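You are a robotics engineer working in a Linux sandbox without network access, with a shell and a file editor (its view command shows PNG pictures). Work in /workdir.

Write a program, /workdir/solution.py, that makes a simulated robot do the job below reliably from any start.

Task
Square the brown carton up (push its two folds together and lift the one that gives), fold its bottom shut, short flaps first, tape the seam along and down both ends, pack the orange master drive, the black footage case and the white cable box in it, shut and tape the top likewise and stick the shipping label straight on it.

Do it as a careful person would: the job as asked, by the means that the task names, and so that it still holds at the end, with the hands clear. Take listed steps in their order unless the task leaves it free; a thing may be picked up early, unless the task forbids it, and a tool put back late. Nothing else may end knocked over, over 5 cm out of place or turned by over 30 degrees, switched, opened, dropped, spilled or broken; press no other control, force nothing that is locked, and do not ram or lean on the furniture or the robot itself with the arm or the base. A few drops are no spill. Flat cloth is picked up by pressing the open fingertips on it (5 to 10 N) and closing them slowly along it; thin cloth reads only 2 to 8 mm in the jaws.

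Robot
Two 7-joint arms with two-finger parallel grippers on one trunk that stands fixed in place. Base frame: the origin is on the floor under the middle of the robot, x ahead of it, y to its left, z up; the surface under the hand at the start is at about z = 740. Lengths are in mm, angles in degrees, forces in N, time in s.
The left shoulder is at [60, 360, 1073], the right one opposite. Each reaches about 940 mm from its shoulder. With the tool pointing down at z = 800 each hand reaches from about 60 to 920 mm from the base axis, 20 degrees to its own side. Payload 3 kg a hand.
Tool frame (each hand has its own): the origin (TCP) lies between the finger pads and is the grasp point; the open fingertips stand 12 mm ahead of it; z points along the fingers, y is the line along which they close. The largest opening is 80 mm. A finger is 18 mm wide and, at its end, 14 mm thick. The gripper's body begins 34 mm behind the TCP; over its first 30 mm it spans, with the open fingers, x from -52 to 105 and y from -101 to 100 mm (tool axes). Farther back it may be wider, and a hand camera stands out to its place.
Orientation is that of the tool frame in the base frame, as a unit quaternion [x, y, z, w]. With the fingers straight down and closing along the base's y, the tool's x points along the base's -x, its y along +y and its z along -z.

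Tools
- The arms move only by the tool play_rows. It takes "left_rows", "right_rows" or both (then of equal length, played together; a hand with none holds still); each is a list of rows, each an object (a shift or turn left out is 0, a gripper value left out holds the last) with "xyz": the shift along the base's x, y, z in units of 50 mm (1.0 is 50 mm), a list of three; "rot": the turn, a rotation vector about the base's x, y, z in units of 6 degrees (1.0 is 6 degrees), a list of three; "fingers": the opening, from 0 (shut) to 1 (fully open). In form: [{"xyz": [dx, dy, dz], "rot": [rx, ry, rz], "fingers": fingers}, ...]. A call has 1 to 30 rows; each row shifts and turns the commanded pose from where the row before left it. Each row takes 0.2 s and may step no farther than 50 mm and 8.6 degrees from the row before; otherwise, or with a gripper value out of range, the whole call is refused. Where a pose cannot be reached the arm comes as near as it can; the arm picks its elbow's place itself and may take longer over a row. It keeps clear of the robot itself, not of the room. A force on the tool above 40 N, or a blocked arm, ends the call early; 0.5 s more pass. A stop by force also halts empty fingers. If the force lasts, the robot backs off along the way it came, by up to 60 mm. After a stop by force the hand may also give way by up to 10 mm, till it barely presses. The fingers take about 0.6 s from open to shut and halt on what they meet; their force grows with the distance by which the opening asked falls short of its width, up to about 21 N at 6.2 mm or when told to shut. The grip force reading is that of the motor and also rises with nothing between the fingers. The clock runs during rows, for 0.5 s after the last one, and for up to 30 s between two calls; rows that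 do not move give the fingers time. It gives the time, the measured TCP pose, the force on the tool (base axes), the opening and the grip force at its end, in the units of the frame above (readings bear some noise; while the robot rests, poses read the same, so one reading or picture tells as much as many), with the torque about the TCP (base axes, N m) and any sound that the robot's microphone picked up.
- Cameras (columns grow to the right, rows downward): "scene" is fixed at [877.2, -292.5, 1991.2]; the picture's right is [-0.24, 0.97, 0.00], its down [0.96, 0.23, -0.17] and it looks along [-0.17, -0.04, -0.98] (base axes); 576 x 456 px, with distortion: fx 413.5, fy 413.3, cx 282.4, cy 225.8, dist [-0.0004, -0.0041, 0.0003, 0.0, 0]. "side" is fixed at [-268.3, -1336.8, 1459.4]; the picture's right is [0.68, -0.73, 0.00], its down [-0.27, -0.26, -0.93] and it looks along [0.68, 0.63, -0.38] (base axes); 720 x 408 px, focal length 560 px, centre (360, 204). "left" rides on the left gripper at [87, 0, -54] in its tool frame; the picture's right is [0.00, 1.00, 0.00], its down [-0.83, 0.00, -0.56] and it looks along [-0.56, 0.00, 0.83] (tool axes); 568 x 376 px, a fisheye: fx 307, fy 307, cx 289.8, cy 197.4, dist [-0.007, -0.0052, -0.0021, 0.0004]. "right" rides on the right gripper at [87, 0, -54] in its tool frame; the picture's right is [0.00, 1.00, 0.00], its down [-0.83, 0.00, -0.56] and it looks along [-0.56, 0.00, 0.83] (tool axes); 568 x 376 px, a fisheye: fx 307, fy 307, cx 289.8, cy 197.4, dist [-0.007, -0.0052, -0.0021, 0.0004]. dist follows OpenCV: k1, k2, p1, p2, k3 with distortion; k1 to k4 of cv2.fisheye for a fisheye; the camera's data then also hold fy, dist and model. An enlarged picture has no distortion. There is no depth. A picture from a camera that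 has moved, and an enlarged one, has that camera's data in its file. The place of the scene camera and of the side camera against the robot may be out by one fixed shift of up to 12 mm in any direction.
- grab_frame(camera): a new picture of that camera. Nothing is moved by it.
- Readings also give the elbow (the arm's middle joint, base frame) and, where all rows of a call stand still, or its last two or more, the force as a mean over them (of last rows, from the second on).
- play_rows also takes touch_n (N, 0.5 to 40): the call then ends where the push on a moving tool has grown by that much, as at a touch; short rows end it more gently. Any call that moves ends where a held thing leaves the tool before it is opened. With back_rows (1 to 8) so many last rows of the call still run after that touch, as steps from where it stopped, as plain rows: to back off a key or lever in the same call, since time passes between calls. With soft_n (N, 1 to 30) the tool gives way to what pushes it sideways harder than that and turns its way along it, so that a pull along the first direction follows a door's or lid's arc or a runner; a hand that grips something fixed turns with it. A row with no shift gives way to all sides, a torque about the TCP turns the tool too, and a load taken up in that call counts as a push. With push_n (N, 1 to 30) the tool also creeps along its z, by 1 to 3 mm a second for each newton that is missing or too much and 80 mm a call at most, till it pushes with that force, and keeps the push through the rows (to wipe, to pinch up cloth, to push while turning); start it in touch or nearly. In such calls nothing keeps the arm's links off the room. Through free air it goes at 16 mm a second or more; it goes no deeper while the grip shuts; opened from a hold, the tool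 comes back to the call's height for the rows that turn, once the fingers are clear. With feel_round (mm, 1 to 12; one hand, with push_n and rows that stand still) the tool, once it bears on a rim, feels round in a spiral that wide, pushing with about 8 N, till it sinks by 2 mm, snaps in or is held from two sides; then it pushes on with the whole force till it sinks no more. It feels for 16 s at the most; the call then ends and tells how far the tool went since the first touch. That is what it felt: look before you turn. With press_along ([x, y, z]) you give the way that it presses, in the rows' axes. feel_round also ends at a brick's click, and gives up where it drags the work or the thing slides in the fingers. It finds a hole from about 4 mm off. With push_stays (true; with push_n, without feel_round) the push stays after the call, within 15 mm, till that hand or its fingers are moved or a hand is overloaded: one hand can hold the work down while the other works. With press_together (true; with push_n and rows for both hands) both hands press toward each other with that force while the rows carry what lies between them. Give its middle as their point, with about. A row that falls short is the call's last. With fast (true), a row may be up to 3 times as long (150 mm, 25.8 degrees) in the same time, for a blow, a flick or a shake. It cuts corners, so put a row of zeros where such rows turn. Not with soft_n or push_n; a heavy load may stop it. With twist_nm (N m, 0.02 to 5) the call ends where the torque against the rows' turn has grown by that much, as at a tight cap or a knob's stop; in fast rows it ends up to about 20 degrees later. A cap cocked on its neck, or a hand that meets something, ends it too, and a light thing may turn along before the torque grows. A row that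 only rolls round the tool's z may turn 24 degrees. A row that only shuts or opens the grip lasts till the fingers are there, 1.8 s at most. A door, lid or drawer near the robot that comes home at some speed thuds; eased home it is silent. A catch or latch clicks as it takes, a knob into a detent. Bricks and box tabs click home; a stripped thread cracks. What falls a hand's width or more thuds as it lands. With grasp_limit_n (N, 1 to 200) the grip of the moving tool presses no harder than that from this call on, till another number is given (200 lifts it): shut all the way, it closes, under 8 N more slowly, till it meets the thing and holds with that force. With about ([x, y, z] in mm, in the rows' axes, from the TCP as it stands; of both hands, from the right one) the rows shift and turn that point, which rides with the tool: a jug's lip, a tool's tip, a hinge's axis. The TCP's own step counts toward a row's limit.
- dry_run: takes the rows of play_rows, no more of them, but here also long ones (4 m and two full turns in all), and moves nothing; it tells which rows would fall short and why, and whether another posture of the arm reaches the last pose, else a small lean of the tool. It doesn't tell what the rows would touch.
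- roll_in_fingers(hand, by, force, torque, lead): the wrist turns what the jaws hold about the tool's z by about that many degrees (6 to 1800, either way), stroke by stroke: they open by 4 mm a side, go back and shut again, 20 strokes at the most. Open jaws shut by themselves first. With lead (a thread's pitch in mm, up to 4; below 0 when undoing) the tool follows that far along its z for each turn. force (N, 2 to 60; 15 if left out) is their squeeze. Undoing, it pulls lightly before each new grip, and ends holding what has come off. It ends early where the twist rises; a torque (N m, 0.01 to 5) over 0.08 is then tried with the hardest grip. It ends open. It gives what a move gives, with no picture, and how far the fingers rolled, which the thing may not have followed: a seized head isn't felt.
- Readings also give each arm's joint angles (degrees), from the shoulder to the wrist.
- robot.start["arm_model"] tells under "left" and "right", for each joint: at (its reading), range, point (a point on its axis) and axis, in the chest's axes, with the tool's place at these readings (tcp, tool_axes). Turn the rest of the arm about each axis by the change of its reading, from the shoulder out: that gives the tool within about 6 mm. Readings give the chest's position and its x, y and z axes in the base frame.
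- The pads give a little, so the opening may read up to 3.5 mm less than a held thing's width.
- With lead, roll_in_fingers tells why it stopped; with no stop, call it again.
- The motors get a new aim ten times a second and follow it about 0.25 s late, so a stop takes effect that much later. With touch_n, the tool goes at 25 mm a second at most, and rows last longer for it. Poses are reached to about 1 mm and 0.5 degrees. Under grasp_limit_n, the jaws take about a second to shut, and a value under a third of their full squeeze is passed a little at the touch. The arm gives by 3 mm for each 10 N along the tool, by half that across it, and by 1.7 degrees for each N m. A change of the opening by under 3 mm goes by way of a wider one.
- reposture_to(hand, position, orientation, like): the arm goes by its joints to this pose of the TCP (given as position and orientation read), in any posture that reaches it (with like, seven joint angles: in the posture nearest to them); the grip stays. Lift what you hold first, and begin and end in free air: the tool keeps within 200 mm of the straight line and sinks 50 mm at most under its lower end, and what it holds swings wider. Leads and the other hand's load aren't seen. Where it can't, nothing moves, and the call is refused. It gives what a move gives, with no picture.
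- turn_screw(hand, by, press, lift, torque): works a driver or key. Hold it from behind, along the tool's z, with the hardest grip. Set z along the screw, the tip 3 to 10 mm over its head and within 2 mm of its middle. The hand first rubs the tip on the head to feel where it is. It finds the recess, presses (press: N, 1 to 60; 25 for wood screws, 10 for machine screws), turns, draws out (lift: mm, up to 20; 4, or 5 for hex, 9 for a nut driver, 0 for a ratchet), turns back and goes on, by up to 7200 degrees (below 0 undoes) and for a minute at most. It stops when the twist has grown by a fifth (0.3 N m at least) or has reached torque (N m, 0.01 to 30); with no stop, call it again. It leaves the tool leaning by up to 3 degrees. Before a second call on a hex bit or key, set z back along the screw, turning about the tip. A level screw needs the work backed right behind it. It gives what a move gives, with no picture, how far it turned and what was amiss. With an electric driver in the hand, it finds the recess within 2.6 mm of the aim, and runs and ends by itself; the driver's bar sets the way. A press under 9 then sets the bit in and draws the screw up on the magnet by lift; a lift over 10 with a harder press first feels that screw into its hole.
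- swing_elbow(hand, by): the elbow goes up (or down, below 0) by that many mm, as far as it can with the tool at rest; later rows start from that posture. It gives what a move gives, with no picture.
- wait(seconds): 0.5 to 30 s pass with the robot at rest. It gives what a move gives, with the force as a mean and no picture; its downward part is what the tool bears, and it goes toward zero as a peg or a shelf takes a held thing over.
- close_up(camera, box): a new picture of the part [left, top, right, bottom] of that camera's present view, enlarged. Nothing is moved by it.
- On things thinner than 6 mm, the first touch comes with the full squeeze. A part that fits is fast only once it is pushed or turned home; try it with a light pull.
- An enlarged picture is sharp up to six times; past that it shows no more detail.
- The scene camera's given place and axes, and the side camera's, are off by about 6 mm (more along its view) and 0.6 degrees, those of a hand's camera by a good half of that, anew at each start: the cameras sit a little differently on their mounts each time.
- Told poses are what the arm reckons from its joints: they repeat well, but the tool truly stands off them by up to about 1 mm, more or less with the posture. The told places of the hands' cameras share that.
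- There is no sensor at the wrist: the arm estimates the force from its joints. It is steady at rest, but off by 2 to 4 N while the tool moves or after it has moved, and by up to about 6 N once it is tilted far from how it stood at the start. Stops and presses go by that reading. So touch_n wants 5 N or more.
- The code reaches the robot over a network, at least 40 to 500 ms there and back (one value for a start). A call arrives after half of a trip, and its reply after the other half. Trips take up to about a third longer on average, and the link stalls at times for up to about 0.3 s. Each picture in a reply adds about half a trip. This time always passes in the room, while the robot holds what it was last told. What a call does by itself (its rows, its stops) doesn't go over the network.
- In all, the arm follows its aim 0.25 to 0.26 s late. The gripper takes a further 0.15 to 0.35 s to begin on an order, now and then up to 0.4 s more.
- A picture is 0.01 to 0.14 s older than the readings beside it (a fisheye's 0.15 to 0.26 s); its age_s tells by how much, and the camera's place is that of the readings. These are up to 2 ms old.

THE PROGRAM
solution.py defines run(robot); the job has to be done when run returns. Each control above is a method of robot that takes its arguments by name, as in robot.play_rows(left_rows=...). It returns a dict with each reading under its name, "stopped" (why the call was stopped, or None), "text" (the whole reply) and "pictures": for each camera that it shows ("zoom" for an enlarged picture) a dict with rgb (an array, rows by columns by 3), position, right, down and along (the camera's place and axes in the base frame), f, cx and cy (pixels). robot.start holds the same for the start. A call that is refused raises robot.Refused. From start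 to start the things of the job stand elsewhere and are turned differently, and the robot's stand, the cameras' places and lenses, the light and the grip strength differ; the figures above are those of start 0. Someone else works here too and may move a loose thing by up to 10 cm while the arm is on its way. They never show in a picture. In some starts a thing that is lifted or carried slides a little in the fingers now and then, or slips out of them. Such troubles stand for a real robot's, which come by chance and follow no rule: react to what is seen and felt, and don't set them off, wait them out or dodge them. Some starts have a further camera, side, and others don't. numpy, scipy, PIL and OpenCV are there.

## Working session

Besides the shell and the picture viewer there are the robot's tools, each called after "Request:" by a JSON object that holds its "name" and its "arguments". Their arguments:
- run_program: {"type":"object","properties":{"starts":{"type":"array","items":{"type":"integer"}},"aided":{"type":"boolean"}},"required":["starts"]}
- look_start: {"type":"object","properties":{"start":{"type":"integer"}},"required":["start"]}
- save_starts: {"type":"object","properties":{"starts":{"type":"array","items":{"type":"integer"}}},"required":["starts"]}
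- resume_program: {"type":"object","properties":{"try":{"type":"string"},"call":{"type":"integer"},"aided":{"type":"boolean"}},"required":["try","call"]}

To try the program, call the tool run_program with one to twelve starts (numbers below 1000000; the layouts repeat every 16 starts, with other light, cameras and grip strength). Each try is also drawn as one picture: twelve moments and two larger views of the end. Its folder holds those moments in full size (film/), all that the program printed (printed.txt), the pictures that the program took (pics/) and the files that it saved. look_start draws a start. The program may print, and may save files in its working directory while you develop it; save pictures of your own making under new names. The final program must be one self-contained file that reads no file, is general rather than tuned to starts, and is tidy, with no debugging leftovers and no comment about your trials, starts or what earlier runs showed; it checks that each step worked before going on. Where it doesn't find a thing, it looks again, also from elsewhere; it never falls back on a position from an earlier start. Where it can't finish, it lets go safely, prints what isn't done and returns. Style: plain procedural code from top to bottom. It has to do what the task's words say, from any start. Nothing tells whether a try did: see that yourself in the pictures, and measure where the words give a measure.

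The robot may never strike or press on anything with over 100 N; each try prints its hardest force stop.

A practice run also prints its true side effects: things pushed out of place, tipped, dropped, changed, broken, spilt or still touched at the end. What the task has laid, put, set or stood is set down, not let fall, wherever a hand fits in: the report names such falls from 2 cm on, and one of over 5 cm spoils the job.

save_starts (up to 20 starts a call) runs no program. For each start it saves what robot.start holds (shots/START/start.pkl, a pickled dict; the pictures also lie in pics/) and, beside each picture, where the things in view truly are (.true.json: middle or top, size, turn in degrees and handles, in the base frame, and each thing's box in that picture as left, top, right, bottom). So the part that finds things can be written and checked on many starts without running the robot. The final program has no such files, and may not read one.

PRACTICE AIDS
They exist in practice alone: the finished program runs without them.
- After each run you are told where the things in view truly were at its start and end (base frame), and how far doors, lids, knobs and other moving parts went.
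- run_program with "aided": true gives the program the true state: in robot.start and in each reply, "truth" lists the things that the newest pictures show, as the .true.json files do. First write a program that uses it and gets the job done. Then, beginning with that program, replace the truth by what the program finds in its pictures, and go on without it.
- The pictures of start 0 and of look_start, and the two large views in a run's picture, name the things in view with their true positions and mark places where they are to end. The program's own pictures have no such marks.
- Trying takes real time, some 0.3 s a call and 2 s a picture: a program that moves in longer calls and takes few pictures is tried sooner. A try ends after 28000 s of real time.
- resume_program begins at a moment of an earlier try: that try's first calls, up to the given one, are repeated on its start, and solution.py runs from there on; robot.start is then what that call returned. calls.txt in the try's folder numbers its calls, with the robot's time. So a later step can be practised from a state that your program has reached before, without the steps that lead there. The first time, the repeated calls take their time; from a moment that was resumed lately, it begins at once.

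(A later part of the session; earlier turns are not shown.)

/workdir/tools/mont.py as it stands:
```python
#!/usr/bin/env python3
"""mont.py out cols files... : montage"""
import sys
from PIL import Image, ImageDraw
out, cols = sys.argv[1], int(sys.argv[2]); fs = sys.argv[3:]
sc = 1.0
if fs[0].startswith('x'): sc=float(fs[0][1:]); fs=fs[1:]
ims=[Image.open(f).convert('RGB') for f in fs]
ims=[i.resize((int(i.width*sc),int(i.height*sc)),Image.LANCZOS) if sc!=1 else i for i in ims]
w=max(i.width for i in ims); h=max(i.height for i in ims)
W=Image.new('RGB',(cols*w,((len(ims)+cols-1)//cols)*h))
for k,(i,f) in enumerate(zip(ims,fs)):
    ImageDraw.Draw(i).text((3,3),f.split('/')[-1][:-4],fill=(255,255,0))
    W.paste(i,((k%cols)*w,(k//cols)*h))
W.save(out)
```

View /workdir/pics/m.png

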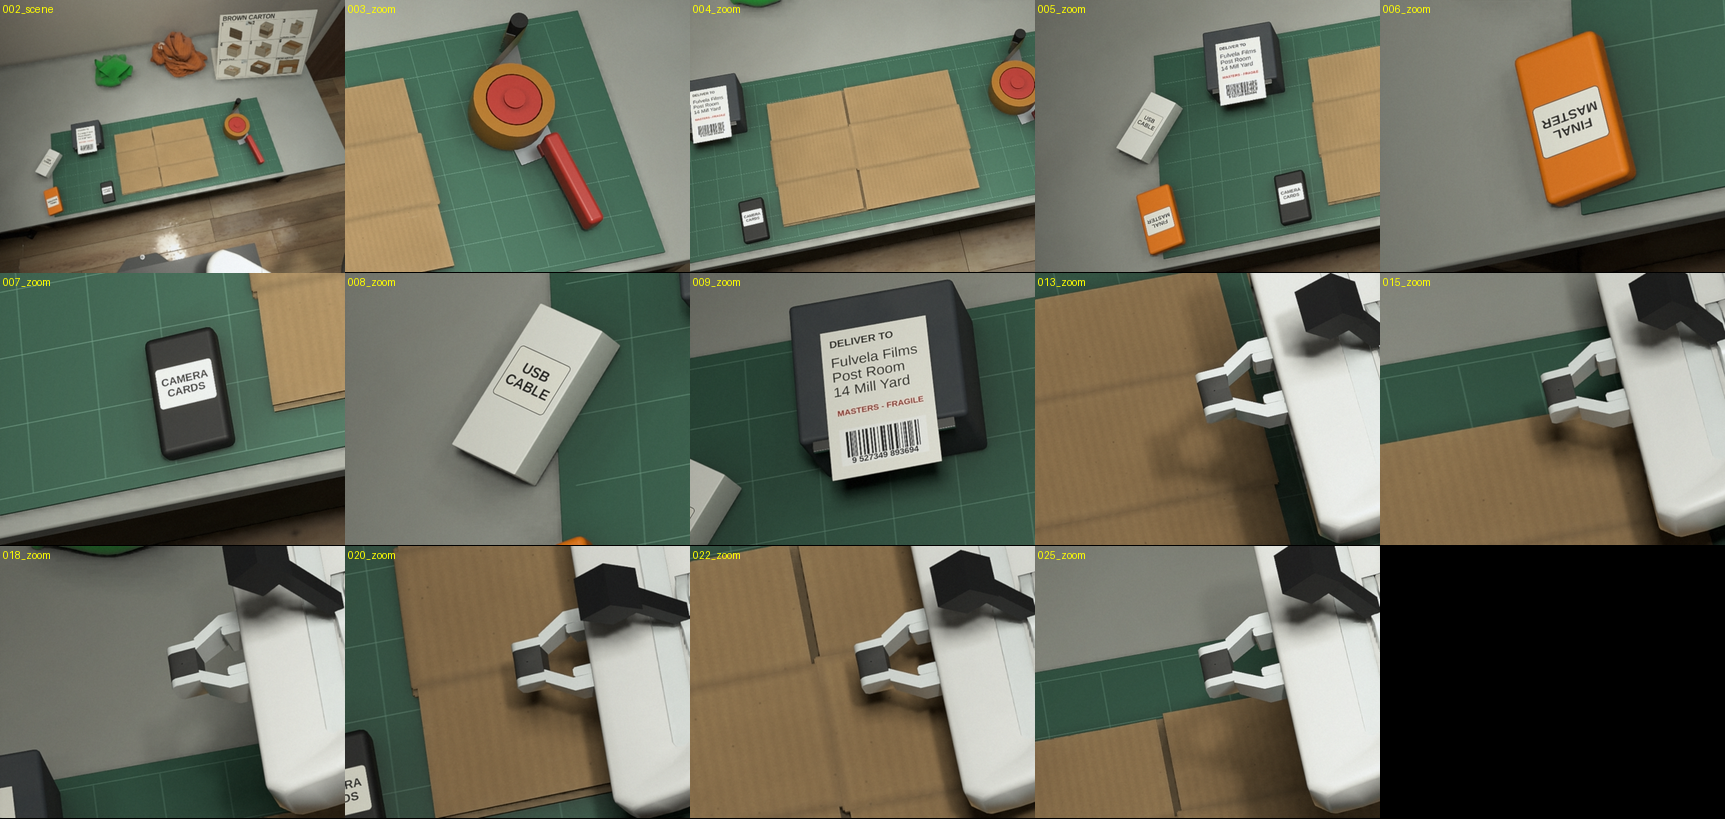

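```bash
cd /workdir; ls; ls dev tools runs
```

```text
__pycache__
dev
pics
runs
shots
solution.py
start0
tools
dev:
e1.py
e2.py
f0.py
g0.py
lib0.py
mk.sh

runs:
002_start2
003_start2
004_start2
005_start2
006_start2
007_start2
008_start2
009_start2
010_start2
011_start2
012_start2
013_start2
014_start2
015_start2
016_start2
017_start2
018_start2
019_start2
020_start2
021_start2
022_start2
023_start2
024_start2
025_start2
026_start2
027_start2
028_start2
029_start0
029_start10
029_start12
029_start15
029_start3
029_start9

tools:
cam.py
kin.py
last.sh
layouts.py
mont.py
```

```bash
cd /workdir; cat dev/lib0.py dev/f0.py dev/g0.py dev/mk.sh tools/last.sh
```

```text
import numpy as np, json, time
from scipy.spatial.transform import Rotation as Rot
np.set_printoptions(precision=1, suppress=True, linewidth=200)
HANDS = ('left', 'right')
S = {}
def V(*a): return np.array(a, float)
def unit(v): v = np.asarray(v, float); return v / np.linalg.norm(v)
def rot(axis, deg): return Rot.from_rotvec(unit(axis) * np.radians(deg)).as_matrix()
X, Y, Z = np.eye(3)
DOWN = np.diag([-1., 1., -1.])
def frame(z, x):
    z = unit(z); x = np.asarray(x, float); x = unit(x - z * (x @ z))
    return np.column_stack([x, np.cross(z, x), z])
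def init(robot, base=0):
    S['base'] = base
    S['robot'] = robot
    r = robot.start
    if 'left_position' not in r: r = robot.wait(seconds=0.5)
    S['r'] = r; S['cmd'] = {h: meas(h) for h in HANDS}
    S['truth'] = {}
    note(r)
    if base: camera('side')
def note(r):
    if 'left_position' in r: S['r'] = r
    if r.get('truth'):
        S['seen'] = [t['name'] for t in r['truth']]
        for t in r['truth']: S['truth'][t['name']] = t
    return r
def meas(h): return np.array(S['r'][h + '_position']), Rot.from_quat(S['r'][h + '_orientation']).as_matrix()
def force(h): return np.array(S['r'][h + '_wrist_force'])
def cmd(h): return S['cmd'][h]
def sync(h): S['cmd'][h] = meas(h)
def path(ways, step=25., turn=6., grip=None, **kw):
    """ways: list of dict hand -> (p, R)"""
    hands = sorted({h for w in ways for h in w})
    rows = {h: [] for h in hands}; poses = {h: [] for h in hands}
    cur = {h: cmd(h) for h in hands}
    for w in ways:
        d = {}
        for h in hands:
            p, R = w.get(h, cur[h])
            p = cur[h][0] if p is None else np.asarray(p, float); R = cur[h][1] if R is None else R
            d[h] = (p - cur[h][0], Rot.from_matrix(R @ cur[h][1].T).as_rotvec(degrees=True))
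        n = max(1, int(np.ceil(max(max(np.linalg.norm(a) / step, np.linalg.norm(b) / turn) for a, b in d.values()) - 1e-6)))
        for h in hands:
            a, b = d[h]
            for i in range(n):
                row = {'xyz': (a / n / 50).tolist(), 'rot': (b / n / 6).tolist()}
                if grip and h in grip: row['fingers'] = grip[h] / 80.
                rows[h].append(row)
                cur[h] = (cur[h][0] + a / n, Rot.from_rotvec(b / n, degrees=True).as_matrix() @ cur[h][1])
                poses[h].append(cur[h])
    N = len(rows[hands[0]])
    for i in range(0, N, 30):
        r = note(S['robot'].play_rows(**{h + '_rows': rows[h][i:i + 30] for h in hands}, **kw))
        extra = {k: v for k, v in r.items() if not k.startswith(('left_', 'right_', 'chest', 'left joints', 'right joints', 'stop')) and k not in ('text', 'time', 'truth', 'pictures', 'stopped')}
        if extra: print('   extra', extra)
        if r['stopped'] or any('out of reach' in k for k in r):
            print('   STOP', str(r['stopped'])[11:75])
            for h in hands: sync(h)
            return r
        for h in hands: S['cmd'][h] = poses[h][min(N, i + 30) - 1]
    return r
def go(h, p=None, R=None, grip=None, **kw):
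    return path([{h: (p, R)}], grip=None if grip is None else {h: grip}, **kw)
def by(h, d, **kw): return go(h, cmd(h)[0] + np.asarray(d, float), None, **kw)
def fingers(h, mm, n=1, **kw): return path([{h: (None, None)}] * n, grip={h: mm}, **kw)
def repost(h, p, R, like=None):
    kw = {} if like is None else {'like': list(map(float, like))}
    r = note(S['robot'].reposture_to(hand=h, position=list(map(float, p)), orientation=Rot.from_matrix(R).as_quat().tolist(), **kw))
    S['cmd'][h] = (np.asarray(p, float), R)
    if r['stopped']: print('   STOP', r['stopped']); sync(h)
    return r
def wait(s=0.5): return note(S['robot'].wait(seconds=s))
def fm(v, n=0): return ','.join(f'{x:.{n}f}' for x in v)
def show(tag, hands=HANDS, parts=None):
    r = S['r']; out = f"[{S['robot']._n - 1 + S.get('base', 0)}] {tag}"
    for h in hands:
        h = {'l': 'left', 'r': 'right'}[h[0]]
        p, R = meas(h); e = Rot.from_matrix(R @ cmd(h)[1].T).magnitude() * 57.3; d = p - cmd(h)[0]
        out += f" |{h[0]} {fm(p)}" + (f" d{fm(d,1)}" if np.abs(d).max() > 1.3 else '') + (f" e{e:.1f}" if e > .8 else '') + f" F{fm(force(h))}" + (f" o{r[h + '_opening']}" if 0.5 < r[h + '_opening'] < 79.5 else '')
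    if parts is not None: out += ' ' + cstr(parts)
    print(out)
def cstr(parts=''):
    T = S['truth']; seen = S.get('seen', [])
    c = T.get('brown carton')
    if not c: return ''
    s = f"C {fm(c['centre'])} y{c['yaw']:.0f} t{c['tilt']} "
    for n in sorted(T):
        k = ''.join(w[0] for w in n.split()[2:])
        if 'now' in T[n] and n in seen and (not parts or k in parts.split()): s += k + f"={T[n]['now']:.0f} "
    return s
def carton(parts=''): print('    ', cstr(parts))
def project(c, P):
    d = np.atleast_2d(P) - c['position']
    x, y, z = d @ c['right'], d @ c['down'], d @ c['along']
    if c.get('model') == 'fisheye':
        r = np.hypot(x, y) + 1e-9; t = np.arctan2(r, z); k = c['dist']
        s = t * (1 + k[0] * t**2 + k[1] * t**4 + k[2] * t**6 + k[3] * t**8) / r
    else: s = 1 / z
    return np.column_stack([c['cx'] + c['f'] * x * s, c['cy'] + c.get('fy', c['f']) * y * s])
def camera(name):
    if name in HANDS:
        p, R = meas(name)
        return dict(position=p + R @ V(87, 0, -54), right=R @ Y, down=R @ V(-.827, 0, -.562), along=R @ V(-.562, 0, .827), f=307., cx=289.8, cy=197.4, model='fisheye', dist=[-0.007, -0.0052, -0.0021, 0.0004], size=(568, 376))
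    if name not in S.setdefault('cams', {}):
        c = S['robot'].start.get('pictures', {}).get(name) or note(S['robot'].grab_frame(camera=name))['pictures'][name]
        c = dict(c); c['size'] = c['rgb'].shape[1::-1]; S['cams'][name] = c
    return S['cams'][name]
def zoom(name, P, rad):
    c = camera(name); u, v = project(c, P)[0]; W, H = c['size']
    hh = min(H / 2, c['f'] * rad / np.linalg.norm(np.asarray(P) - c['position'])); hw = hh * W / H
    u = np.clip(u, hw, W - hw); v = np.clip(v, hh, H - hh)
    return note(S['robot'].close_up(camera=name, box=[int(u - hw), int(v - hh), int(u + hw), int(v + hh)]))['pictures']['zoom']
def grab(name): return note(S['robot'].grab_frame(camera=name))['pictures'][name]

def eye(at, target, up):
    """tool pose that puts the hand camera at `at`, looking at target, picture's down toward `up`"""
    a = unit(np.asarray(target, float) - at); d = np.asarray(up, float); d = unit(d - a * (d @ a))
    C = np.column_stack([np.cross(d, a), d, a]); T = np.column_stack([Y, unit(V(-.827, 0, -.562)), unit(V(-.562, 0, .827))])
    R = C @ T.T
    return np.asarray(at, float) - R @ V(87, 0, -54), R
def tip(p, R): return np.asarray(p, float) - R @ V(0, 0, 12), R
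_print = print
def print(*a):
    with open('log.txt', 'a') as f: _print(*a, file=f)
SIDE={'left':1,'right':-1}
def short(h,c0,a,r=50,ln=15,off=0,o=80):
    s=SIDE[h]; R=rot(X,-ln*s)@DOWN; t=np.radians(a)
    n=V(0,s*np.cos(t),np.sin(t))
    P=c0+V(29,s*(120-r*np.sin(t)),r*np.cos(t))+n*(3.6+off)
    e=min((V(0,-s*(o/2+k),12) for k in (0,14)),key=lambda e:n@(R@e))
    return (P-R@e,R)
def lg(h,c0,a,r=45,ln=30,off=0):
    s=SIDE[h]; R=rot(X,-ln*s)@rot(Z,-90*s)@DOWN; t=np.radians(a)
    n=V(0,s*np.cos(t),np.sin(t))
    P=c0+V(0,s*(85-r*np.sin(t)),r*np.cos(t))+n*(3.6+off)
    sup=max(-n@(R@V(x,0,0)) for x in(-9,9))
    return (P+n*sup-R@V(0,0,12),R)
def gun():
    g=S['truth'].get('red tape gun'); s=''
    if g and 'red tape gun' in S['seen']:
        p,R=meas('right'); s='in tool '+fm(R.T@(np.array(g['centre'])-p))
    print('    ',s,'T',S['r']['right_wrist_torque'],'q',fm(S['r']['right_joint angles']))
GP=V(-178,35,0); GR=frame(-Z,-X)
def gpose(P,d,th):
    u=-Z*np.cos(np.radians(th))-d*np.sin(np.radians(th)); w=np.cross(Z,d); G=np.column_stack([u,np.cross(w,u),w])
    return np.asarray(P,float)+G@GP,G@GR
#!/bin/bash
# mk.sh files... : concatenates into solution.py
cd /workdir/dev; cat "$@" > ../solution.py; python3 -m py_compile ../solution.py
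#!/bin/bash
# last.sh [cols] [scale] [regex]: log of newest run and montage of its own pictures
cd /workdir; d=$(ls -d runs/* | sort -V | tail -1); echo $d; cat $d/log.txt 2>/dev/null | cut -c1-260; tail -8 $d/printed.txt | cut -c1-300
fs=$(ls $d/pics/*.png | sort -V | grep -v '/000_' | grep -E "${3:-.}"); [ -n "$fs" ] && tools/mont.py pics/m.png ${1:-2} x${2:-1} $fs; date +%T
```

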